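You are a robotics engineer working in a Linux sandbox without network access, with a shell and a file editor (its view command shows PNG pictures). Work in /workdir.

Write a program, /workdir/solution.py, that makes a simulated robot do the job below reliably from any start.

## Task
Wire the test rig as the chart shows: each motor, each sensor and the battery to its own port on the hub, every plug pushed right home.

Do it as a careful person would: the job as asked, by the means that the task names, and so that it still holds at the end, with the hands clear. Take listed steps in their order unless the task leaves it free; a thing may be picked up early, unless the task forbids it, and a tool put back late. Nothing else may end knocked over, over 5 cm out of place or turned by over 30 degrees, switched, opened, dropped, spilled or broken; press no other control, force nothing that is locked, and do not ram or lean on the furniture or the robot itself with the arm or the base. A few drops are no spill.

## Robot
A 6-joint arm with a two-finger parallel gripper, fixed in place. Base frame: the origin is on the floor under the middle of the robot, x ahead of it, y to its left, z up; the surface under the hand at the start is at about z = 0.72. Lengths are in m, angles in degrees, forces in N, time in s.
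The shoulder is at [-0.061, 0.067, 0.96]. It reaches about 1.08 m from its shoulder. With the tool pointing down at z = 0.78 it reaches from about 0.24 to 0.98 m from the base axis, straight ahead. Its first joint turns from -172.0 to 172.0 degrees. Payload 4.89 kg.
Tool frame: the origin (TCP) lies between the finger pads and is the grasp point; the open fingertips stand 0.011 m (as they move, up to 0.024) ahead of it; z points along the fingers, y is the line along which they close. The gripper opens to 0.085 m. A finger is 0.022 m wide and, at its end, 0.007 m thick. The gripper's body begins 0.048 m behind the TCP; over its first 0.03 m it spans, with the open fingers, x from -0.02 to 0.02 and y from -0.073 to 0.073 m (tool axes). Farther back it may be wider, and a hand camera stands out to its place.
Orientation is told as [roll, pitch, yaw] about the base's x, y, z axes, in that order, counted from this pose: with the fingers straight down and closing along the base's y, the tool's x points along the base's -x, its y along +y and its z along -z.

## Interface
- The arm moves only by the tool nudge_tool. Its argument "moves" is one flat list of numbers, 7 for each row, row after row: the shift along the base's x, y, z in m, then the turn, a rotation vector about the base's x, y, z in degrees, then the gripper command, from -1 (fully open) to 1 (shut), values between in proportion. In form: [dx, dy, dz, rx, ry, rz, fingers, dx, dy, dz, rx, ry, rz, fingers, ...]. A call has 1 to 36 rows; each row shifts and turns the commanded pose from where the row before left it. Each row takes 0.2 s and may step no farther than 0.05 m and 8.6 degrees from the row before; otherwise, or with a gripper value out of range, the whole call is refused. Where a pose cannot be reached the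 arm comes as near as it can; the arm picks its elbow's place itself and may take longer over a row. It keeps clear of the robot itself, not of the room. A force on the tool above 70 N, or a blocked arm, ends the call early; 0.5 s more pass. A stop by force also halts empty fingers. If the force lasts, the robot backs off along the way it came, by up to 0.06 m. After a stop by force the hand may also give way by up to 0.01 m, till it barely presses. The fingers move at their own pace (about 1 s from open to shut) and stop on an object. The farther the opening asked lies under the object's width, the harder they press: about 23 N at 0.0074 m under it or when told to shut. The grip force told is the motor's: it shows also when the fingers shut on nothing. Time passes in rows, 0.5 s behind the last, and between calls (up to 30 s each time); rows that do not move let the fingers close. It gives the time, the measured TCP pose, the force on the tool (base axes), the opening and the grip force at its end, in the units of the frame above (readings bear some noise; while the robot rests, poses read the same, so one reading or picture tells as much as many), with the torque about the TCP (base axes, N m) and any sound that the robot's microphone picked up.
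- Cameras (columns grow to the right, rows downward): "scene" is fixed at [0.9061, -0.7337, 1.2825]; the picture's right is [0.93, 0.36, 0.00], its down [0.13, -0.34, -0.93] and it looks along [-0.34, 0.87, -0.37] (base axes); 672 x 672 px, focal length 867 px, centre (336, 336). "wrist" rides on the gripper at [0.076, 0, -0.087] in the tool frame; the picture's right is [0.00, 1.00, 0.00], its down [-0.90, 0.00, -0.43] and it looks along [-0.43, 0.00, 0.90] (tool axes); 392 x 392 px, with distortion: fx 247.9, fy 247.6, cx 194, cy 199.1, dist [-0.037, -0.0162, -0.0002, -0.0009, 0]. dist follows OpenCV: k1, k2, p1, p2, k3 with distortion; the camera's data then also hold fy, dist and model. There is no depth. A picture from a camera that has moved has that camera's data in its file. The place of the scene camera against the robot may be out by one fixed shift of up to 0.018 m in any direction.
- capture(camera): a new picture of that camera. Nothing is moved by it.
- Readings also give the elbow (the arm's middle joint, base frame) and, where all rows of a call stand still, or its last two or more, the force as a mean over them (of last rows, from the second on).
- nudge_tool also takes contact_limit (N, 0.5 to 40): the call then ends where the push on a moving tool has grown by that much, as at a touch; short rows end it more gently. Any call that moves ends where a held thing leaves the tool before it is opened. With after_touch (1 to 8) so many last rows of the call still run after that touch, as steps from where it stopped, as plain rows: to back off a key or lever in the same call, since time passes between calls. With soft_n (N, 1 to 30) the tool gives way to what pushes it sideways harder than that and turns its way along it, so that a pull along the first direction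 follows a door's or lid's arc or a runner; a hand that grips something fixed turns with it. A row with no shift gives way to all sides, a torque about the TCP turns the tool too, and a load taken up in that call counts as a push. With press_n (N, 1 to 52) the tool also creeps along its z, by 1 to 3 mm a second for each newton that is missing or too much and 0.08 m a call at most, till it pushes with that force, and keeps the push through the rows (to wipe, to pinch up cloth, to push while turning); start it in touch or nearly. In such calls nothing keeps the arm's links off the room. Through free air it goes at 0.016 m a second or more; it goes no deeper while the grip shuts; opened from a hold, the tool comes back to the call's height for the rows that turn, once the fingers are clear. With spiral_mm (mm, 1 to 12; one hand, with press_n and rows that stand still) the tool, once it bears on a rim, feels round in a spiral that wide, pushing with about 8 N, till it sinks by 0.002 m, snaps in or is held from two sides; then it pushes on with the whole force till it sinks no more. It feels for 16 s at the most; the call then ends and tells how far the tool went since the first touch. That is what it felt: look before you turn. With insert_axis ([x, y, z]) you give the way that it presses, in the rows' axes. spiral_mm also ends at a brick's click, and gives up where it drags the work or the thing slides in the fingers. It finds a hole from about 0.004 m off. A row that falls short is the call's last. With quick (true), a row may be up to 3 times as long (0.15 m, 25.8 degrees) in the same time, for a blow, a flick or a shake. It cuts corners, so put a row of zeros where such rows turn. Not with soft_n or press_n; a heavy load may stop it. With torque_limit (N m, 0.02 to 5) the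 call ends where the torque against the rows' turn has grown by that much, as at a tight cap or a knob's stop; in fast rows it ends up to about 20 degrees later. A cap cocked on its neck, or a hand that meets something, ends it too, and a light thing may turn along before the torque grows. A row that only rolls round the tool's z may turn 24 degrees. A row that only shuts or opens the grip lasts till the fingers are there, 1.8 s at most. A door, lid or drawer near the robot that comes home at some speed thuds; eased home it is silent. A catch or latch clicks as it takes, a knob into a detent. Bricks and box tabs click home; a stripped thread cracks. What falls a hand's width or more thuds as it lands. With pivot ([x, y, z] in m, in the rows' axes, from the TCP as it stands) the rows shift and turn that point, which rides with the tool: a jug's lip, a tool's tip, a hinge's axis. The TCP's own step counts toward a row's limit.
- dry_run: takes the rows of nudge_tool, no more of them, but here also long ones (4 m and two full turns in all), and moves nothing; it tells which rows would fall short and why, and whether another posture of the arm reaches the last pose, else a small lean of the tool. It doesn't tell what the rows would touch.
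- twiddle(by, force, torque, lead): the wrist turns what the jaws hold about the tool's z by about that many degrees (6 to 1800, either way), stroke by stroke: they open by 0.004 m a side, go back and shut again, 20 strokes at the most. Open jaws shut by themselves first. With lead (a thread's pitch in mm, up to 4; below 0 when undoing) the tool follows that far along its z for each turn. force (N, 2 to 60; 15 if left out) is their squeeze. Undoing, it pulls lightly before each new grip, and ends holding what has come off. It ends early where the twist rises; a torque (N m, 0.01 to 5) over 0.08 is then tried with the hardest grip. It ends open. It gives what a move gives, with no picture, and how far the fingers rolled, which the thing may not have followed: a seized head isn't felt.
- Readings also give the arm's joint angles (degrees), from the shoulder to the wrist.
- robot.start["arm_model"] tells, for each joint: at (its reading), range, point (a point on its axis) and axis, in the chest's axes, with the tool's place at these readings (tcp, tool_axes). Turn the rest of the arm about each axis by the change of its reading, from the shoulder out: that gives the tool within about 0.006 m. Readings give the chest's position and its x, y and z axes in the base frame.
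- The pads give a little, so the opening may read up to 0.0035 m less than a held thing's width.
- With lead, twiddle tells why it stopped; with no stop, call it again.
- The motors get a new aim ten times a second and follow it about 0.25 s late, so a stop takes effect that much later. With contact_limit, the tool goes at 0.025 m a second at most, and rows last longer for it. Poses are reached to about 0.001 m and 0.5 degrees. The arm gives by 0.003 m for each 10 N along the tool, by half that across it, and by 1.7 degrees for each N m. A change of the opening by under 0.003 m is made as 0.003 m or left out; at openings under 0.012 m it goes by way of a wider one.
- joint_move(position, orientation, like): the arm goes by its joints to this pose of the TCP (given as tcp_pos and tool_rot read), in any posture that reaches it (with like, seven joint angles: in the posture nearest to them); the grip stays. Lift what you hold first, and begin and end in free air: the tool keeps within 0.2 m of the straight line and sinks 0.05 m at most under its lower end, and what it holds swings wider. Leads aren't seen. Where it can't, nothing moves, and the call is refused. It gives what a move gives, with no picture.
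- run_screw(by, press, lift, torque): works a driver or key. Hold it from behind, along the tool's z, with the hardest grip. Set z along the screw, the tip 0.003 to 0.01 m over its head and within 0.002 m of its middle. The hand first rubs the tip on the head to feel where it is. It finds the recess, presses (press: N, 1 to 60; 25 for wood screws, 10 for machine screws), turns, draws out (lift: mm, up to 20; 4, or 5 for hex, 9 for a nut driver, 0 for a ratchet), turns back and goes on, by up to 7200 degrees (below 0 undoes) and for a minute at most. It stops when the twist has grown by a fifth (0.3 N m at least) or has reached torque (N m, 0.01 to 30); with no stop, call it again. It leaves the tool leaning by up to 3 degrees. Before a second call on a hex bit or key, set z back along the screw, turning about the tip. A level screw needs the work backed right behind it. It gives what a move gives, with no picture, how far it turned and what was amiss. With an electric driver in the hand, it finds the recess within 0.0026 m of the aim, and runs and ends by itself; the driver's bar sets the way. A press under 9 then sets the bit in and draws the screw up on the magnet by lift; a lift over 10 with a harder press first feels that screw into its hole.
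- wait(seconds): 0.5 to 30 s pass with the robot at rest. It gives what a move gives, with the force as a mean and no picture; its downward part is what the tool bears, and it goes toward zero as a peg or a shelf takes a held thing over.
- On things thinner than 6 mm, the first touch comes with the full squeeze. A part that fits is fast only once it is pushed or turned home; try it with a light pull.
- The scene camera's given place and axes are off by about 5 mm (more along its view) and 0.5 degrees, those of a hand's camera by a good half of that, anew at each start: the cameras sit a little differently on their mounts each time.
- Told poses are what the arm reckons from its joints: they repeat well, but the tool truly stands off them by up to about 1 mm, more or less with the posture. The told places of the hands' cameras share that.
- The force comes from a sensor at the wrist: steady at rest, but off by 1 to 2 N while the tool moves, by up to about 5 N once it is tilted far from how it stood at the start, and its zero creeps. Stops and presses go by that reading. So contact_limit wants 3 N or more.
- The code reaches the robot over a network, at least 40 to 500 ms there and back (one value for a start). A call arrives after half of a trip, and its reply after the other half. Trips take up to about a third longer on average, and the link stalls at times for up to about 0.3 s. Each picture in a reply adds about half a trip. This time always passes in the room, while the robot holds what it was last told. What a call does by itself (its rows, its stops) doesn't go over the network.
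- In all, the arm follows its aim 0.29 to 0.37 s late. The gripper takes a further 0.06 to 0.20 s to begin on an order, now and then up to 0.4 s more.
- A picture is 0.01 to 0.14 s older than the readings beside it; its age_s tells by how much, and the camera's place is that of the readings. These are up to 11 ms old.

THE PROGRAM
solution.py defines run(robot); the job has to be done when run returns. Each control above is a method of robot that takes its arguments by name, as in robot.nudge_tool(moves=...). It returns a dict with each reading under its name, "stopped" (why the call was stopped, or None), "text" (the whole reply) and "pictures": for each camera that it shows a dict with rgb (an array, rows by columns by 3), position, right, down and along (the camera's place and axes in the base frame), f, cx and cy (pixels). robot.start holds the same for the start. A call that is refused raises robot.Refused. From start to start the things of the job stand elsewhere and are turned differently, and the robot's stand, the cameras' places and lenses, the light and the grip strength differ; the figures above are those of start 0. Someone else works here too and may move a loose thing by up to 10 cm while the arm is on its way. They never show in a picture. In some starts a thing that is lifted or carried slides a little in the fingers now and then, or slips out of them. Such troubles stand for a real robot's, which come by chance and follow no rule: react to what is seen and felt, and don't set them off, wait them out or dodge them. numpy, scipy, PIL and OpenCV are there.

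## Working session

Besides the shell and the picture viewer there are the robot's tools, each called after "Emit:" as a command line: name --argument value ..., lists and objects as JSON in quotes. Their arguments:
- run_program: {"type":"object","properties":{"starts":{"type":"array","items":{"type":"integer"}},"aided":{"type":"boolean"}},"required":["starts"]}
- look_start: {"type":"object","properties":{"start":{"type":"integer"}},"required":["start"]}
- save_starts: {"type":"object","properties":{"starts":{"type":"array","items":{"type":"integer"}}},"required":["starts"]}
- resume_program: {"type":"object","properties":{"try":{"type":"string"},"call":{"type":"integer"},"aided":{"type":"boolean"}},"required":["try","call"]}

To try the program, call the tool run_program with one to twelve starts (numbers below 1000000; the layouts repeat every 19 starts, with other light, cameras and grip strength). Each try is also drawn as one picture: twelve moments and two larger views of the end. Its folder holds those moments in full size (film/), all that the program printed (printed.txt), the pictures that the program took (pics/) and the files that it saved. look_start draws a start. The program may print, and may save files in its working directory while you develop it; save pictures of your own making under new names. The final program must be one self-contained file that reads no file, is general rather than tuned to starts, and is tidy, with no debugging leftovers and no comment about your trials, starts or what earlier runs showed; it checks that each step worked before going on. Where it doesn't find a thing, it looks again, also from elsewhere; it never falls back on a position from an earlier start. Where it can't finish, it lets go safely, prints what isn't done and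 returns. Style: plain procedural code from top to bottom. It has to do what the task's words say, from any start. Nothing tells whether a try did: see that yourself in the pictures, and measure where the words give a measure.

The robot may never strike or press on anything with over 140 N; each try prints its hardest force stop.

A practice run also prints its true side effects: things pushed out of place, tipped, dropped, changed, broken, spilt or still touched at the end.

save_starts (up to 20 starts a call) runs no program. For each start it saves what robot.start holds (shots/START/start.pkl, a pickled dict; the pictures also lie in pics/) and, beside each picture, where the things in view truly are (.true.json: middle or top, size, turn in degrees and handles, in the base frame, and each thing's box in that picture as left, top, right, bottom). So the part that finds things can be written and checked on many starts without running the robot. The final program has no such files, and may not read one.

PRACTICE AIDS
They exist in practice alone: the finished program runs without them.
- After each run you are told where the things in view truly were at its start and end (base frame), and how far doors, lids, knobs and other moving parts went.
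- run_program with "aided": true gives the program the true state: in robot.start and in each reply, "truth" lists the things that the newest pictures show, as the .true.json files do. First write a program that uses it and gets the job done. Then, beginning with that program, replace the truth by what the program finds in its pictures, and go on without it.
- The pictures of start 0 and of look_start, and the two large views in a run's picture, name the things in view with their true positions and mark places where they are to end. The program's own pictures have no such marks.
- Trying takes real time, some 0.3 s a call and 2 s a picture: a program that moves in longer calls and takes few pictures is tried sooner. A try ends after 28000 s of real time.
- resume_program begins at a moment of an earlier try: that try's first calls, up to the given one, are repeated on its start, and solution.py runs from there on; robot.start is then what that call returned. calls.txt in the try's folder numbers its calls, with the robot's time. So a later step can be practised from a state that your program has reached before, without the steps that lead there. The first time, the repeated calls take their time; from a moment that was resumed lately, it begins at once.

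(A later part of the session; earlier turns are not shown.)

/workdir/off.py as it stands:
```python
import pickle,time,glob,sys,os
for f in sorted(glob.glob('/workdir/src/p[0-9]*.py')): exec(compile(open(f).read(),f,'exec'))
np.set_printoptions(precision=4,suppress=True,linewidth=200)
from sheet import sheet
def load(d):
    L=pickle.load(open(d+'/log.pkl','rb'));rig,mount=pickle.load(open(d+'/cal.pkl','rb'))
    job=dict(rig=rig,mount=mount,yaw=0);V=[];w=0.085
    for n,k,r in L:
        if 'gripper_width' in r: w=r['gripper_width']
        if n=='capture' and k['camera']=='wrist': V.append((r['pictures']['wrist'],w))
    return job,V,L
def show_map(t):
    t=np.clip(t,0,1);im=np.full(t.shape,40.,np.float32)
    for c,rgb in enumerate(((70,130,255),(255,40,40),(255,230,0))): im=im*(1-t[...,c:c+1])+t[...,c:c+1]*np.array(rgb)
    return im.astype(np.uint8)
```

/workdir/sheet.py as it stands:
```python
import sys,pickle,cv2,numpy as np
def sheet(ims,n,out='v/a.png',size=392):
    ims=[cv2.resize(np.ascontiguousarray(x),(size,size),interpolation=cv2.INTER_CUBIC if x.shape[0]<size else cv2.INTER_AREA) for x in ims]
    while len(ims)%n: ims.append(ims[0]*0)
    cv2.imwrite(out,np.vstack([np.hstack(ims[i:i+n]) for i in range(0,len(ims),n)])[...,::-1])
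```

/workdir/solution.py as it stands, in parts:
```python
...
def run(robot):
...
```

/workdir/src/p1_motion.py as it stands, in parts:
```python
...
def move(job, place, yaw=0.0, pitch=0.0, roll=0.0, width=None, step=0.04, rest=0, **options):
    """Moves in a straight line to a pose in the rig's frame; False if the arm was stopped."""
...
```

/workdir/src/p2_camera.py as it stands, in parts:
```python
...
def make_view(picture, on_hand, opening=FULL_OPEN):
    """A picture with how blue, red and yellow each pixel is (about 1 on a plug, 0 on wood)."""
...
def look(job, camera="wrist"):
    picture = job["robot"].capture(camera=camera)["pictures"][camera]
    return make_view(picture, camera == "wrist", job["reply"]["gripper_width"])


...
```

View /workdir/v/a.png

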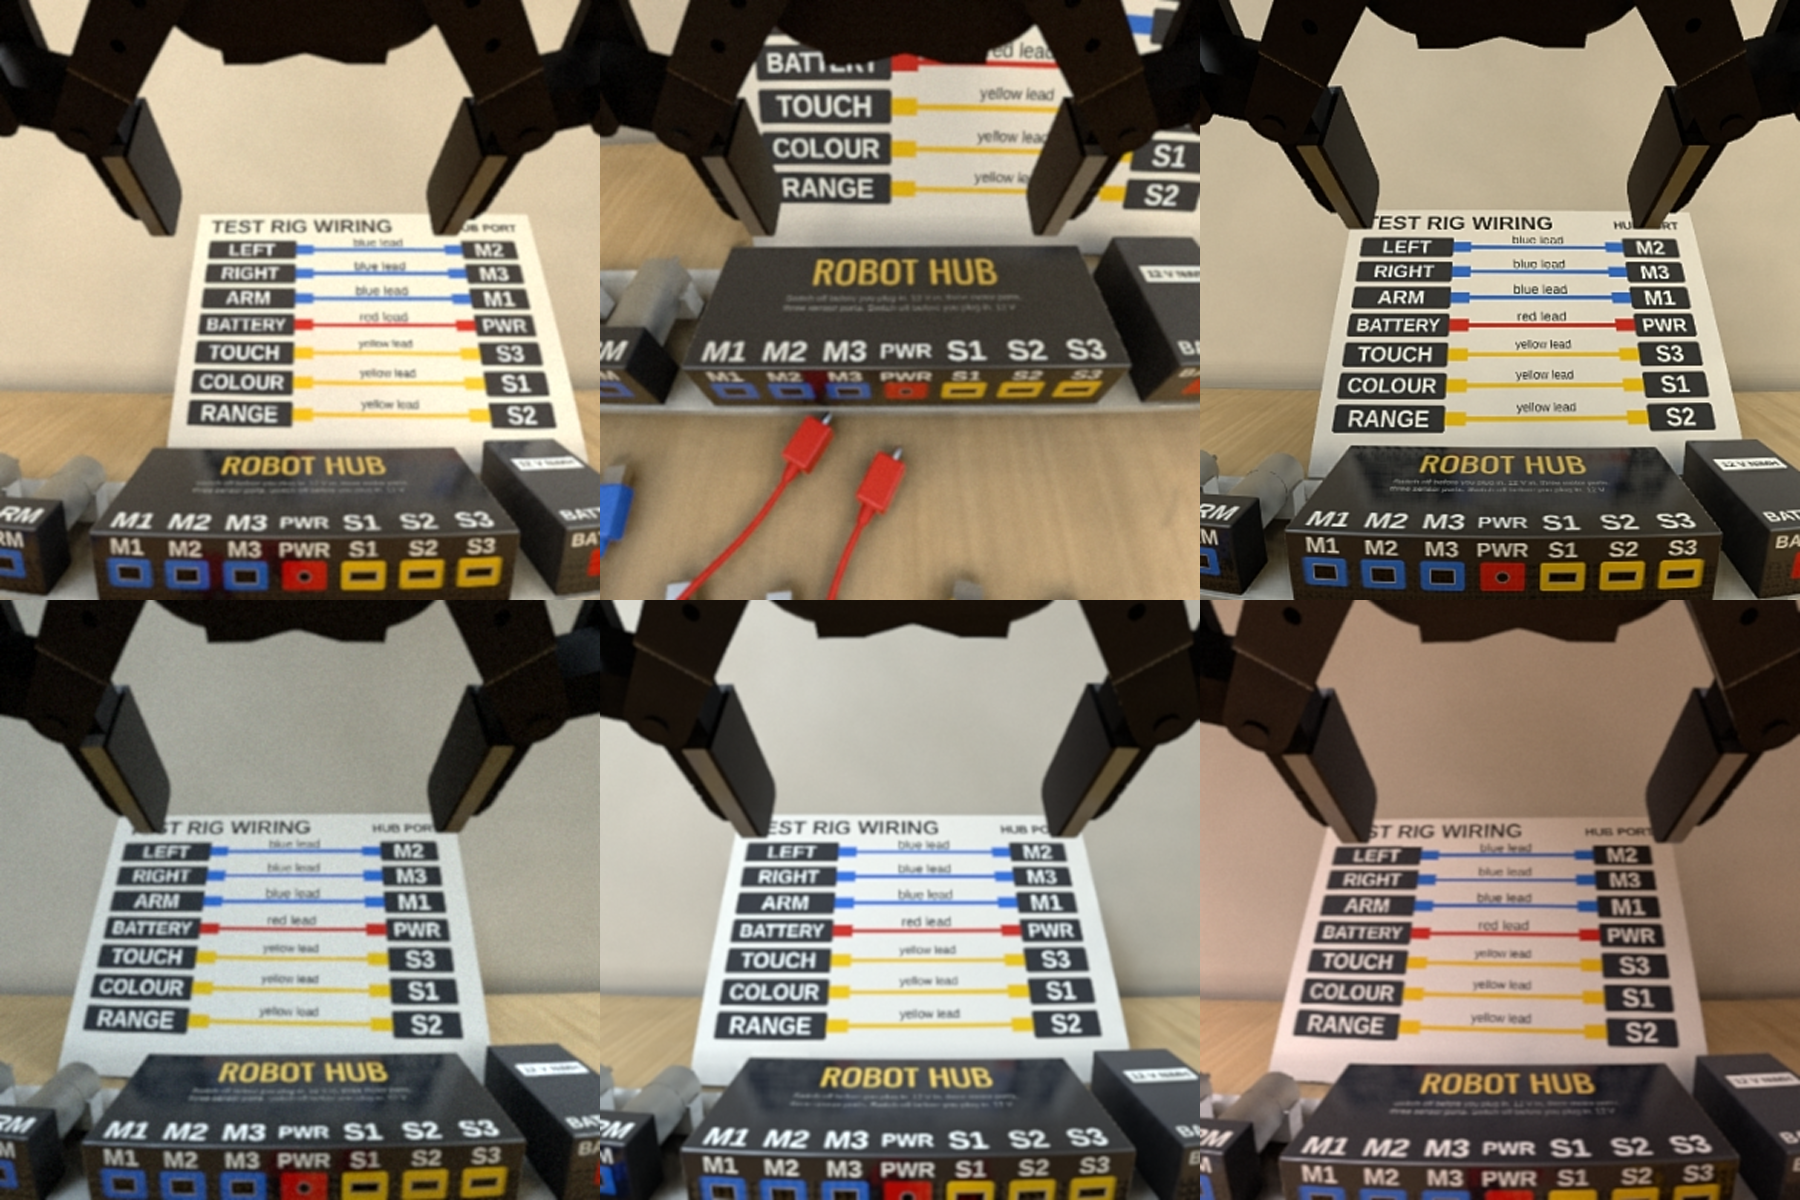

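```bash
cd /workdir; cat > src/p35_chart.py <<'E'


# ---------------------------------------------------------------- reading the chart

def word_shape(ink):
    """A word's ink, cut to its extent and brought to one size, as a unit vector; and its width over its height."""
    rows, columns = (np.flatnonzero(ink.max(axis) > 0.55 * np.percentile(ink, 98)) for axis in (1, 0))
    cut = ink[rows[0]:rows[-1] + 1, columns[0]:columns[-1] + 1]
    shape = cv2.GaussianBlur(cv2.resize(cut, (96, 24), interpolation=cv2.INTER_AREA), (0, 0), 1.5).ravel()
    shape = shape - shape.mean()
    return shape / max(np.linalg.norm(shape), 1e-6)


def printed_word(word):
    ink = np.zeros((120, 80 * len(word) + 40), np.uint8)
    cv2.putText(ink, word, (20, 95), cv2.FONT_HERSHEY_SIMPLEX, 3, 255, 11, cv2.LINE_AA)
    return word_shape(ink.astype(np.float32))


def chart_labels(view):
    """The shapes of the words on the chart's dark labels: the left and the right column, each from the top."""
    grey = cv2.resize(view["rgb"][::-1, ::-1].max(2), None, fx=3, fy=3, interpolation=cv2.INTER_CUBIC).astype(np.float32)
    paper = cv2.morphologyEx(grey, cv2.MORPH_CLOSE, np.ones((55, 55), np.uint8))
    outlines = cv2.findContours((grey < 0.52 * paper).astype(np.uint8), cv2.RETR_LIST, cv2.CHAIN_APPROX_NONE)[0]
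    labels = []
    for outline in outlines:
        hull = cv2.convexHull(outline)
        left, top, wide, high = cv2.boundingRect(hull)
        if not (22 < high < 100 and 1.8 < wide / high < 7 and cv2.contourArea(outline, True) < -0.55 * wide * high):
            continue
        points = hull[:, 0].astype(np.float32)
        corners = points[[np.argmax((points - points.mean(0)) / (wide, high) @ way) for way in ((-1, -1), (1, -1), (1, 1), (-1, 1))]]
        warp = cv2.getPerspectiveTransform(corners, np.float32([(0, 0), (200, 0), (200, 60), (0, 60)]))
        ink = cv2.warpPerspective(grey, warp, (200, 60))[5:-5, 10:-10]
        labels.append((left + wide / 2, top + high / 2, word_shape(ink - np.percentile(ink, 10))))
    if len(labels) != 2 * len(DEVICES):
        return None
    labels.sort(key=lambda label: label[0])
    return [[label[2] for label in sorted(column, key=lambda label: label[1])]
            for column in (labels[:len(DEVICES)], labels[len(DEVICES):])]
E
cat > b2.py <<'E'
exec(open('off.py').read())
import PIL; print(PIL.__version__, cv2.__version__)
hub=[n for n in PORTS if n not in DEVICES];o=[]
for s in (0,1,2,4,9,12,13,15):
    job,V,L=load(f'runs/006_start{s}')
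    c=chart_labels(V[-12][0])
    if c is None: print(s,None);continue
    for col,names in zip(c,(DEVICES,hub)):
        S=np.array(col)@np.array([printed_word(n) for n in names]).T
        r,k=linear_sum_assignment(-S)
        alt=[]
        for i in range(7):
            T=S.copy();T[i,k[i]]=-9;a,b=linear_sum_assignment(-T);alt.append(T[a,b].sum())
        print(s,[names[i] for i in k],S[r,k].round(2),round(S[r,k].sum()-max(alt),2))
    o.append(np.hstack([x.reshape(24,96) for x in c[0]+c[1]]))
o.append(np.hstack([printed_word(n).reshape(24,96) for n in list(DEVICES)+'M2 M3 M1 PWR S3 S1 S2'.split()]))
cv2.imwrite('v/a.png',np.clip(np.vstack(o)*2500+110,0,255).astype(np.uint8))
E
python3 b2.py
```

```text
12.3.0 4.12.0
0 None
1 ['LEFT', 'RIGHT', 'ARM', 'BATTERY', 'TOUCH', 'COLOUR', 'RANGE'] [0.9  0.71 0.86 0.72 0.95 0.88 0.9 ] 1.08
1 ['M2', 'M1', 'M3', 'PWR', 'S1', 'S3', 'S2'] [0.64 0.62 0.43 0.8  0.47 0.6  0.87] 0.06
2 None
4 None
9 None
12 None
13 None
15 None
```

View /workdir/v/a.png

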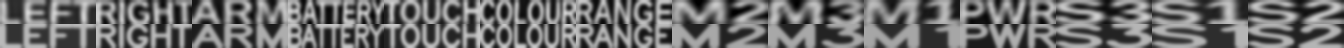

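```bash
cd /workdir; cat > src/p35_chart.py <<'E'


# ---------------------------------------------------------------- reading the chart

def word_shape(ink):
    """A word's ink, cut to its extent and brought to one size, as a unit vector."""
    rows, columns = (np.flatnonzero(ink.max(axis) > 0.55 * np.percentile(ink, 98)) for axis in (1, 0))
    cut = ink[rows[0]:rows[-1] + 1, columns[0]:columns[-1] + 1]
    shape = cv2.GaussianBlur(cv2.resize(cut, (96, 24), interpolation=cv2.INTER_AREA), (0, 0), 1.5).ravel()
    shape = shape - shape.mean()
    return shape / max(np.linalg.norm(shape), 1e-6)


def printed_word(word):
    ink = np.zeros((120, 80 * len(word) + 40), np.uint8)
    (wide, _), _ = cv2.getTextSize(word, cv2.FONT_HERSHEY_SIMPLEX, 3, 11)
    cv2.putText(ink, word, (20, 95), cv2.FONT_HERSHEY_SIMPLEX, 3, 255, 11, cv2.LINE_AA)
    if word.endswith("1"):
        cv2.line(ink, (wide - 36, 95), (wide + 1, 95), 255, 11)
    return word_shape(ink.astype(np.float32))


def chart_rows(view):
    """The chart's rows from the top as (colour, left word's shape, right word's shape); none unless all are seen."""
    lines = []
    for colour in (BLUE, RED, YELLOW):
        strength = view["contrast"][colour][::-1, ::-1]
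        strength = cv2.morphologyEx(strength, cv2.MORPH_TOPHAT, np.ones((21, 1), np.uint8))
        count, labels, stats, _ = cv2.connectedComponentsWithStats(((strength > 22) & (view["tint"][::-1, ::-1, colour] > 0.1)).astype(np.uint8))
        for i in range(1, count):
            if 70 < stats[i, 2] < 260 and stats[i, 3] < 0.25 * stats[i, 2]:
                rows, columns = np.nonzero(labels == i)
                firm = columns[strength[rows, columns] > 0.5 * np.percentile(strength[rows, columns], 90)]
                ends = np.array([firm.min() - 0.5, firm.max() + 0.5])
                lines.append((colour, np.column_stack([ends, np.polyval(np.polyfit(columns, rows, 1), ends)])))
    if len(lines) != len(DEVICES):
        return []
    lines.sort(key=lambda line: line[1][:, 1].mean())
    upright = np.float32([(x, 40 + 80 * row) for row in range(len(lines)) for x in (300, 800)])
    warp = cv2.findHomography(np.float32([ends for _, ends in lines]).reshape(-1, 2), upright)[0]
    grey = np.ascontiguousarray(view["rgb"][::-1, ::-1].min(2), np.float32)
    sheet = cv2.warpPerspective(grey, warp, (1000, 80 * len(lines)), flags=cv2.INTER_CUBIC)
    global SHEET; SHEET = sheet
    words = [[sheet[80 * row + 20:80 * row + 60, left:right] for left, right in ((62, 288), (812, 950))] for row in range(len(lines))]
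    return [(colour, *(word_shape(ink - np.percentile(ink, 10)) for ink in pair)) for (colour, _), pair in zip(lines, words)]
E
cat > b2.py <<'E'
exec(open('off.py').read())
hub=[n for n in PORTS if n not in DEVICES];o=[]
for s in (0,1,2,4,9,12,13,15):
    job,V,L=load(f'runs/006_start{s}')
    c=chart_rows(make_view(V[-12][0],True))
    if not c: print(s,None);continue
    for j,names in ((1,DEVICES),(2,hub)):
        S=np.array([x[j] for x in c])@np.array([printed_word(n) for n in names]).T
        r,k=linear_sum_assignment(-S)
        alt=[]
        for i in range(7):
            T=S.copy();T[i,k[i]]=-9;a,b=linear_sum_assignment(-T);alt.append(T[a,b].sum())
        print(s,[names[i] for i in k],S[r,k].round(2),round(S[r,k].sum()-max(alt),2))
    im=np.clip(SHEET,0,255).astype(np.uint8)
    for row in range(7):
        for l,r in ((62, 288), (812, 950)): cv2.rectangle(im,(l,80*row+20),(r,80*row+60),160,1)
    o.append(cv2.resize(im,None,fx=.5,fy=.5,interpolation=cv2.INTER_AREA))
while len(o)%3:o.append(o[0]*0)
cv2.imwrite('v/a.png',np.vstack([np.hstack(o[i:i+3]) for i in range(0,len(o),3)]))
E
python3 b2.py
```

```text
0 None
1 None
2 None
4 None
9 ['LEFT', 'RIGHT', 'ARM', 'BATTERY', 'TOUCH', 'COLOUR', 'RANGE'] [0.74 0.7  0.83 0.48 0.89 0.86 0.75] 0.9
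9 ['M2', 'M3', 'M1', 'PWR', 'S3', 'S1', 'S2'] [0.56 0.47 0.64 0.79 0.79 0.78 0.85] 0.23
12 None
13 ['LEFT', 'RIGHT', 'ARM', 'BATTERY', 'TOUCH', 'COLOUR', 'RANGE'] [0.74 0.76 0.86 0.63 0.9  0.88 0.8 ] 1.13
13 ['M2', 'M3', 'M1', 'PWR', 'S3', 'S1', 'S2'] [0.48 0.52 0.57 0.75 0.78 0.86 0.83] 0.24
15 None
```

View /workdir/v/a.png

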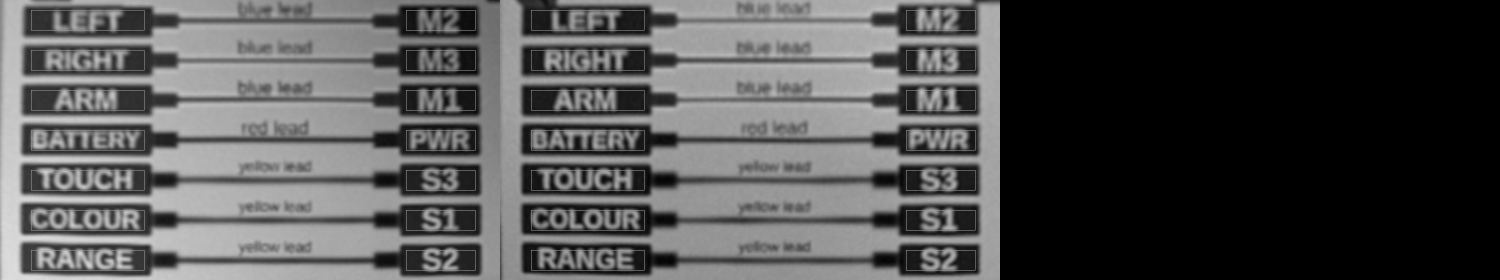

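```bash
cd /workdir; cat > src/p35_chart.py <<'E'


# ---------------------------------------------------------------- reading the chart

def chart_rows(view):
    """The chart's rows from the top as (colour, left label, right label); none unless all are seen."""
    lines = []
    for colour in (BLUE, RED, YELLOW):
        strength = cv2.morphologyEx(view["contrast"][colour][::-1, ::-1], cv2.MORPH_TOPHAT, np.ones((21, 1), np.uint8))
        coloured = (strength > 22) & (view["tint"][::-1, ::-1, colour] > 0.1)
        count, patches, stats, _ = cv2.connectedComponentsWithStats(coloured.astype(np.uint8))
        for i in range(1, count):
            if 70 < stats[i, 2] < 260 and stats[i, 3] < 0.25 * stats[i, 2]:
                rows, columns = np.nonzero(patches == i)
                firm = columns[strength[rows, columns] > 0.5 * np.percentile(strength[rows, columns], 90)]
                ends = np.array([firm.min() - 0.5, firm.max() + 0.5])
                lines.append((colour, np.column_stack([ends, np.polyval(np.polyfit(columns, rows, 1), ends)])))
    usual = np.median([ends[:, 0] for _, ends in lines], 0) if lines else None
    lines = sorted((line for line in lines if np.abs(line[1][:, 0] - usual).max() < 0.18 * (usual[1] - usual[0])),
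                   key=lambda line: line[1][:, 1].mean())[:len(DEVICES)]
    if len(lines) < len(DEVICES):
        return []
    upright = np.float32([(x, 40 + 80 * row) for row in range(len(lines)) for x in (300, 800)])
    warp = cv2.findHomography(np.float32([ends for _, ends in lines]).reshape(-1, 2), upright)[0]
    grey = np.ascontiguousarray(view["rgb"][::-1, ::-1].mean(2), np.float32)
    sheet = cv2.warpPerspective(grey, warp, (1000, 80 * len(lines)), flags=cv2.INTER_CUBIC).reshape(len(lines), 80, 1000)
    return [(colour, row[16:64, 48:296], row[16:64, 806:954]) for (colour, _), row in zip(lines, sheet)]


def likeness(label, word):
    """How well a label's lettering matches a word, at whatever width and height suit it best."""
    ink = np.zeros((120, 80 * len(word) + 40), np.uint8)
    cv2.putText(ink, word, (20, 95), cv2.FONT_HERSHEY_SIMPLEX, 3, 255, 11, cv2.LINE_AA)
    if word.endswith("1"):
        stem = cv2.boundingRect(ink)[0] + cv2.boundingRect(ink)[2] - 6
        cv2.line(ink, (stem - 17, 95), (stem + 17, 95), 255, 11)
    left, top, wide, high = cv2.boundingRect(ink)
    ink = ink[top:top + high, left:left + wide].astype(np.float32)
    best = -1.0
    for tall, stretch in itertools.product((30, 34, 38), np.arange(0.9, 1.5, 0.04)):
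        size = (int(stretch * tall * wide / high), tall)
        if size[0] + 6 <= label.shape[1]:
            pattern = cv2.GaussianBlur(np.pad(cv2.resize(ink, size, interpolation=cv2.INTER_AREA), 3), (0, 0), 2.5)
            best = max(best, float(cv2.matchTemplate(label, pattern, cv2.TM_CCOEFF_NORMED).max()))
    return best


def read_column(labels, words):
    """Which word each label shows, and by how much that reading beats the next best."""
    scores = np.array([[likeness(label, word) for word in words] for label in labels])
    ranked = sorted(((scores[range(len(words)), order].sum(), order) for order in itertools.permutations(range(len(words)))), reverse=True)
    margin = ranked[0][0] - ranked[1][0] if len(ranked) > 1 else 1.0
    return [words[i] for i in ranked[0][1]], margin if ranked[0][0] > 0.5 * len(words) else 0.0


def read_chart(job):
    """The pairs of ports that the chart joins; empty if it cannot be read with certainty."""
    for x, y, z, pitch in ((-0.05, 0.0, 0.235, -61), (-0.02, 0.0, 0.245, -58), (-0.05, -0.07, 0.24, -63),
                           (-0.05, 0.07, 0.24, -63), (-0.12, 0.0, 0.24, -66), (-0.08, 0.0, 0.29, -56)):
        move(job, (x, y, z), pitch=pitch, rest=1)
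        rows, links, margins = chart_rows(look(job)), [], []
        for colour in (BLUE, RED, YELLOW):
            names = [name for name in PORTS if PORTS[name][1] == colour]
            own = [row for row in rows if row[0] == colour]
            if 2 * len(own) != len(names):
                break
            devices, first = read_column([row[1] for row in own], [name for name in names if name in DEVICES])
            sockets, second = read_column([row[2] for row in own], [name for name in names if name not in DEVICES])
            links += zip(devices, sockets)
            margins += [first, second]
        if len(links) == len(DEVICES) and min(margins) > 0.08:
            return links
    return []
E
cat > b2.py <<'E'
exec(open('off.py').read())
for s in (0,1,2,4,9,12,13,15):
    job,V,L=load(f'runs/006_start{s}')
    rows=chart_rows(make_view(V[-12][0],True));t=time.time()
    if not rows: print(s,None);continue
    out=[]
    for colour in range(3):
        names = [name for name in PORTS if PORTS[name][1] == colour];own=[r for r in rows if r[0]==colour]
        for j,N in((1,[n for n in names if n in DEVICES]),(2,[n for n in names if n not in DEVICES])):
            w,m=read_column([r[j] for r in own],N);out.append((' '.join(w),round(float(m),2),round(min(likeness(r[j],x) for r,x in zip(own,w)),2)))
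    print(s,out,round(time.time()-t,1))
E
python3 b2.py
```

```text
0 [('LEFT RIGHT ARM', 0.73, 0.88), ('M2 M3 M1', 0.2, 0.81), ('BATTERY', 1.0, 0.86), ('PWR', 1.0, 0.9), ('TOUCH COLOUR RANGE', 0.87, 0.88), ('S3 S1 S2', 0.25, 0.81)] 10.3Traceback (most recent call last):
  File "/workdir/b2.py", line 10, in <module>
    w,m=read_column([r[j] for r in own],N);out.append((' '.join(w),round(float(m),2),round(min(likeness(r[j],x) for r,x in zip(own,w)),2)))
        ~~~~~~~~~~~^^^^^^^^^^^^^^^^^^^^^^^
  File "/workdir/src/p35_chart.py", line 51, in read_column
    ranked = sorted(((scores[range(len(words)), order].sum(), order) for order in itertools.permutations(range(len(words)))), reverse=True)
  File "/workdir/src/p35_chart.py", line 51, in <genexpr>
    ranked = sorted(((scores[range(len(words)), order].sum(), order) for order in itertools.permutations(range(len(words)))), reverse=True)
                      ~~~~~~^^^^^^^^^^^^^^^^^^^^^^^^^^
IndexError: index 2 is out of bounds for axis 0 with size 2
```

```bash
cd /workdir; cat > b3.py <<'E'
exec(open('off.py').read())
o=[]
for s in (0,1,2,4,9,12,13,15):
    job,V,L=load(f'runs/006_start{s}')
    view=make_view(V[-12][0],True);out=[]
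    for colour in range(3):
        strength = cv2.morphologyEx(view["contrast"][colour][::-1, ::-1], cv2.MORPH_TOPHAT, np.ones((21, 1), np.uint8))
        coloured = (strength > 22) & (view["tint"][::-1, ::-1, colour] > 0.1)
        count, patches, stats, _ = cv2.connectedComponentsWithStats(coloured.astype(np.uint8))
        out.append([tuple(map(int,x[:4])) for x in stats[1:] if x[2]>45])
    print(s,out)
rows=chart_rows(view)
import cProfile;cProfile.run('likeness(np.random.rand(48,248).astype("f"),"LEFT")',sort='tottime')
E
python3 b3.py | head -22 | cut -c1-260
```

```text
0 [[(191, 159, 113, 9), (191, 174, 116, 9), (190, 190, 120, 10)], [(191, 207, 122, 10), (192, 246, 62, 8), (191, 267, 87, 8)], [(190, 226, 126, 10), (190, 245, 129, 11), (189, 266, 133, 11), (144, 297, 62, 14)]]
1 [[(163, 157, 116, 9), (162, 173, 119, 9), (161, 190, 123, 9)], [(161, 207, 125, 11), (162, 228, 125, 8), (161, 247, 129, 9), (160, 268, 133, 10)], [(160, 226, 129, 11), (159, 246, 133, 11), (158, 267, 137, 12), (143, 296, 62, 14)]]
2 [[(136, 160, 115, 9), (133, 175, 119, 10), (131, 192, 122, 10), (129, 218, 125, 13), (126, 238, 130, 14), (124, 258, 133, 15)], [(129, 210, 125, 10)], [(126, 229, 130, 11), (124, 249, 133, 11), (121, 270, 138, 12), (142, 301, 64, 15)]]
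4 [[(154, 160, 116, 10), (153, 176, 119, 10), (151, 193, 124, 10), (150, 221, 127, 10), (149, 240, 131, 12), (147, 261, 135, 13)], [(150, 211, 127, 10), (151, 232, 98, 7), (149, 252, 132, 8), (147, 273, 136, 9)], [(149, 230, 131, 11), (147, 250, 135, 11), (146
9 [[(142, 163, 117, 7), (139, 179, 122, 8), (137, 195, 125, 10)], [(136, 213, 126, 11)], [(133, 233, 132, 10), (131, 253, 135, 12), (128, 274, 140, 14), (143, 309, 65, 14)]]
12 [[(145, 157, 118, 9), (144, 173, 121, 10), (143, 190, 125, 10)], [(143, 207, 126, 12), (143, 228, 126, 9), (142, 248, 130, 10), (141, 270, 134, 10)], [(141, 226, 131, 13), (140, 247, 134, 12), (139, 268, 138, 14), (140, 300, 64, 15)]]
13 [[(147, 161, 116, 7), (146, 176, 119, 8), (145, 193, 122, 8)], [(145, 210, 124, 11)], [(143, 228, 129, 12), (142, 248, 133, 13), (141, 269, 136, 14), (140, 305, 65, 14)]]
15 [[(224, 159, 115, 7), (225, 174, 118, 8), (225, 191, 122, 8)], [(226, 207, 124, 11), (229, 227, 124, 9), (229, 247, 128, 9), (230, 268, 132, 9)], [(227, 226, 128, 11), (227, 246, 132, 11), (228, 267, 136, 12), (143, 299, 64, 14)]]
         1857 function calls in 0.232 seconds

   Ordered by: internal time

   ncalls  tottime  percall  cumtime  percall filename:lineno(function)
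       45    0.218    0.005    0.218    0.005 {matchTemplate}
       45    0.003    0.000    0.003    0.000 {resize}
       45    0.002    0.000    0.002    0.000 {GaussianBlur}
       45    0.002    0.000    0.002    0.000 {method 'reduce' of 'numpy.ufunc' objects}
        1    0.001    0.001    0.232    0.232 p35_chart.py:30(likeness)
       45    0.001    0.000    0.006    0.000 _arraypad_impl.py:544(pad)
       90    0.001    0.000    0.002    0.000 _arraypad_impl.py:469(_as_pairs)
       45    0.001    0.000    0.001    0.000 _arraypad_impl.py:85(_pad_simple)
       90    0.001    0.000    0.001    0.000 _arraypad_impl.py:128(_set_pad_area)
```

```bash
cd /workdir; python3 - <<'E'
s=open('src/p35_chart.py').read()
s=s.replace('''            if 70 < stats[i, 2] < 260 and stats[i, 3] < 0.25 * stats[i, 2]:
                rows, columns = np.nonzero(patches == i)
                firm = columns[strength[rows, columns] > 0.5 * np.percentile(strength[rows, columns], 90)]
                ends = np.array([firm.min() - 0.5, firm.max() + 0.5])
                lines.append((colour, np.column_stack([ends, np.polyval(np.polyfit(columns, rows, 1), ends)])))
''','''            if not (70 < stats[i, 2] < 260 and stats[i, 3] < 0.25 * stats[i, 2]):
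                continue
            rows, columns = np.nonzero(patches == i)
            tints = np.percentile(tint[rows, columns], 90, axis=0)
            if tints.argmax() == colour and tints[colour] > 0.4:
                firm = columns[strength[rows, columns] > 0.5 * np.percentile(strength[rows, columns], 90)]
                ends = np.array([firm.min() - 0.5, firm.max() + 0.5])
                lines.append((colour, np.column_stack([ends, np.polyval(np.polyfit(columns, rows, 1), ends)])))
''')
s=s.replace('''    lines = []
    for colour in (BLUE''','''    lines, tint = [], view["tint"][::-1, ::-1]
    for colour in (BLUE''').replace('(view["tint"][::-1, ::-1, colour] > 0.1)','(tint[..., colour] > 0.1)')
s=s.replace('(x, 40 + 80 * row) for row in range(len(lines)) for x in (300, 800)','(x, 20 + 40 * row) for row in range(len(lines)) for x in (150, 400)')
s=s.replace('(1000, 80 * len(lines)), flags=cv2.INTER_CUBIC).reshape(len(lines), 80, 1000)','(500, 40 * len(lines)), flags=cv2.INTER_CUBIC).reshape(len(lines), 40, 500)')
s=s.replace('row[16:64, 48:296], row[16:64, 806:954]','row[8:33, 24:148], row[8:33, 403:477]')
s=s.replace('(30, 34, 38), np.arange(0.9, 1.5, 0.04)','(15, 17, 19), np.arange(0.9, 1.5, 0.05)').replace('size[0] + 6 <=','size[0] + 4 <=').replace('INTER_AREA), 3), (0, 0), 2.5)','INTER_AREA), 2), (0, 0), 1.2)')
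open('src/p35_chart.py','w').write(s)
E
echo 'cv2.setNumThreads(1)' >> off.py; python3 b2.py
```

```text
0 [('LEFT RIGHT ARM', 0.68, 0.89), ('M2 M3 M1', 0.17, 0.81), ('BATTERY', 1.0, 0.84), ('PWR', 1.0, 0.89), ('TOUCH COLOUR RANGE', 0.8, 0.88), ('S3 S1 S2', 0.23, 0.81)] 4.4
1 [('LEFT RIGHT ARM', 0.77, 0.86), ('M2 M3 M1', 0.22, 0.74), ('BATTERY', 1.0, 0.85), ('PWR', 1.0, 0.87), ('TOUCH COLOUR RANGE', 0.79, 0.83), ('S3 S1 S2', 0.23, 0.73)] 4.3
2 [('LEFT RIGHT ARM', 0.59, 0.87), ('M2 M3 M1', 0.18, 0.77), ('BATTERY', 1.0, 0.86), ('PWR', 1.0, 0.88), ('TOUCH COLOUR RANGE', 0.75, 0.89), ('S3 S1 S2', 0.22, 0.79)] 4.3
4 [('LEFT RIGHT ARM', 0.65, 0.88), ('M2 M3 M1', 0.17, 0.78), ('BATTERY', 1.0, 0.89), ('PWR', 1.0, 0.9), ('TOUCH COLOUR RANGE', 0.84, 0.87), ('S3 S1 S2', 0.22, 0.79)] 4.3
9 [('LEFT RIGHT ARM', 0.64, 0.88), ('M2 M3 M1', 0.16, 0.77), ('BATTERY', 1.0, 0.87), ('PWR', 1.0, 0.9), ('TOUCH COLOUR RANGE', 0.81, 0.88), ('S3 S1 S2', 0.23, 0.8)] 4.3
12 [('LEFT RIGHT ARM', 0.76, 0.84), ('M2 M3 M1', 0.18, 0.72), ('BATTERY', 1.0, 0.85), ('PWR', 1.0, 0.87), ('TOUCH COLOUR RANGE', 0.83, 0.84), ('S3 S1 S2', 0.24, 0.77)] 4.3
13 [('LEFT RIGHT ARM', 0.67, 0.88), ('M2 M3 M1', 0.17, 0.77), ('BATTERY', 1.0, 0.88), ('PWR', 1.0, 0.87), ('TOUCH COLOUR RANGE', 0.81, 0.89), ('S3 S1 S2', 0.22, 0.79)] 4.2
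15 [('LEFT RIGHT ARM', 0.68, 0.88), ('M2 M3 M1', 0.17, 0.77), ('BATTERY', 1.0, 0.86), ('PWR', 1.0, 0.9), ('TOUCH COLOUR RANGE', 0.8, 0.87), ('S3 S1 S2', 0.17, 0.77)] 4.2
```

```bash
cd /workdir; python3 - <<'E'
import pickle,glob
L=pickle.load(open('runs/006_start0/log.pkl','rb'))
s=L[0][2]
print(list(s.keys())); print([ (j['at'],j['range']) for j in s['arm_model']['joints']] if 'joints' in s['arm_model'] else str(s['arm_model'])[:900])
for n,k,r in L[1:]:
    if n=='nudge_tool': last=r
print({k:(v if k!='text' else '') for k,v in last.items()})
print([ (round(r['joint angles'][0]),round(r['joint angles'][-1]),round(r['tool_rot'][2])) for n,k,r in L[1:] if n=='nudge_tool' and 'joint angles' in r][-12:])
print([r['t'] for n,k,r in L if 't' in r][::6])
E
ls runs/007_start0; grep -h -o "heard[^']*'" runs/00*/printed.txt | sort | uniq -c; grep -h -o "stopped[^']*'" runs/00*/printed.txt | cut -c1-150 | sort | uniq -c | sort -rn | head -5
```

```text
['stopped', 'text', 't', 'tcp_pos', 'tool_rot', 'contact_force', 'moment', 'gripper_width', 'grasp_force', 'joint angles', 'elbow', 'chest position', 'chest axes', 'truth', 'pictures', 'arm_model']
{'at': [61.02, 1.25, 0.0, 108.78, 109.97, 89.95, 60.89], 'range': [[-170.0, 170.0], [-95.0, 112.0], [0.0, 0.0], [2.0, 164.0], [-66.0, 273.0], [-170.0, 170.0], [-175.0, 175.0]], 'point': [[0.06, 0.0, 0.0], [-0.0607, 0.0669, 0.0], [-0.0607, 0.0669, 0.0], [0.0584, 0.0115, 0.4249], [0.2368, 0.3337, 0.2906], [0.1257, 0.3952, 0.2906], [0.174, 0.4826, 0.1905]], 'axis': [[0.0, 0.0, 1.0], [-0.8748, 0.4845, 0.0], [0.0, 0.0, 0.0], [-0.8748, 0.4845, 0.0], [0.8748, -0.4845, 0.0], [-0.4845, -0.8748, 0.0011], [-0.0013, -0.0006, -1.0]], 'slides': [False, False, False, False, False, False, False], 'tcp': [0.1738, 0.4826, 0.0484], 'tool_axes': [[-1.0,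 -0.0022, 0.0013], [-0.0022, 1.0, -0.0006], [-0.0013, -0.0006, -1.0]]}
{'stopped': None, 'text': '', 't': 76.9, 'tcp_pos': [0.1701, 0.4983, 0.9107], 'tool_rot': [-0.2, -0.2, 45.0], 'contact_force': [0.3, -0.9, -0.2], 'moment': [0.13, 0.02, 0.0], 'gripper_width': 0.0851, 'grasp_force': 0.1, 'joint angles': [62.4, 9.8, 0.0, 115.5, 125.3, 90.2, 17.4], 'elbow': [0.0869, 0.067, 1.379], "joints allow a turn about the tool's z of": [150.0, -190.0], 'chest position': [-0.0001, -0.0, 0.9599], 'chest axes': [[1.0, 0.0001, 0.0], [-0.0001, 1.0, 0.0], [0.0, 0.0, 1.0]], 'truth': [{'name': 'blue lead', 'centre': [0.256, 0.481, 0.723], 'corners': [[0.248, 0.403, 0.722], [0.32, 0.564, 0.727], [0.275, 0.584, 0.727], [0.203, 0.414, 0.722]], 'top_z': 0.727}, {'name': 'blue plug', 'centre': [0.284, 0.605, 0.727], 'size': [0.018, 0.015, 0.05], 'yaw': -24.0, 'tilt': 90, 'foot_top_z': [0.72, 0.735]}, {'name': 'blue plug', 'centre': [0.33, 0.585, 0.727], 'size': [0.018, 0.015, 0.05], 'yaw': -24.0, 'tilt': 90, 'foot_top_z': [0.72, 0.735]}, {'name': 'blue lead', 'centre': [0.336, 0.407, 0.723], 'corners': [[0.309, 0.333, 0.722], [0.419, 0.47, 0.727], [0.38, 0.502, 0.727], [0.268, 0.355, 0.722]], 'top_z': 0.727}, {'name': 'blue plug', 'centre': [0.394, 0.52, 0.727], 'size': [0.018, 0.015, 0.05], 'yaw': -39.0, 'tilt': 90, 'foot_top_z': [0.72, 0.735]}, {'name': 'blue plug', 'centre': [0.433, 0.488, 0.727], 'size': [0.018, 0.015, 0.05], 'yaw': -39.0, 'tilt': 90, 'foot_top_z': [0.72, 0.735]}, {'name': 'blue lead', 'centre': [0.379, 0.288, 0.725], 'corners': [[0.359, 0.211, 0.728], [0.454, 0.353, 0.728], [0.422, 0.388, 0.728], [0.316, 0.232, 0.729]], 'top_z': 0.73}, {'name': 'blue plug', 'centre': [0.435, 0.407, 0.727], 'size': [0.018, 0.015, 0.05], 'yaw': -36.0, 'tilt': 90, 'foot_top_z': [0.72, 0.735]},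 {'name': 'blue plug', 'centre': [0.469, 0.371, 0.727], 'size': [0.018, 0.015, 0.05], 'yaw': -39.0, 'tilt': 90, 'foot_top_z': [0.72, 0.735]}, {'name': 'red lead', 'centre': [0.433, 0.375, 0.728], 'corners': [[0.535, 0.385, 0.727], [0.519, 0.432, 0.727], [0.354, 0.379, 0.723], [0.374, 0.323, 0.726]], 'top_z': 0.737}, {'name': 'red plug', 'centre': [0.539, 0.438, 0.727], 'size': [0.018, 0.015, 0.046], 'yaw': -72.0, 'tilt': 90, 'foot_top_z': [0.72, 0.735]}, {'name': 'red plug', 'centre': [0.555, 0.391, 0.727], 'size': [0.018, 0.015, 0.046], 'yaw': -71.0, 'tilt': 90, 'foot_top_z': [0.72, 0.735]}, {'name': 'yellow lead', 'centre': [0.44, 0.232, 0.724], 'corners': [[0.541, 0.262, 0.728], [0.515, 0.304, 0.727], [0.358, 0.212, 0.724], [0.384, 0.175, 0.722]], 'top_z': 0.728}, {'name': 'yellow plug', 'centre': [0.533, 0.314, 0.727], 'size': [0.018, 0.015, 0.046], 'yaw': -60.0, 'tilt': 90, 'foot_top_z': [0.72, 0.735]}, {'name': 'yellow plug', 'centre': [0.559, 0.272, 0.727], 'size': [0.018, 0.015, 0.046], 'yaw': -61.0, 'tilt': 90, 'foot_top_z': [0.72, 0.735]}, {'name': 'yellow lead', 'centre': [0.668, 0.118, 0.725], 'corners': [[0.641, 0.047, 0.729], [0.754, 0.177, 0.727], [0.715, 0.209, 0.727], [0.596, 0.087, 0.728]], 'top_z': 0.731}], 'pictures': {}}
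[(13, -18, 45), (24, -20, 45), (58, 13, 45), (41, -4, 45), (24, -21, 45), (7, -38, 45), (-4, -49, 45), (-15, -60, 45), (-4, -48, 45), (16, -29, 45), (40, -5, 45), (62, 17, 45)]
[0.0, 16.8, 34.8, 50.2, 65.4]
calls.txt
film
film.png
log.pkl
pics
printed.txt
solution.py
      1 heard: pop'
      4 heard: snap'
     11 stopped'
      4 stopped in row 6: the force on the tool changed by as much as was asked; the commanded pose now lies on the row'
      4 stopped in row 5: the force on the tool changed by as much as was asked; the commanded pose now lies on the row'
      1 stopped in row 7: the force on the tool changed by as much as was asked; the commanded pose now lies on the row'
      1 stopped in row 3: it sank and bears again, or is held from two sides; the commanded pose is now the measured one'
```

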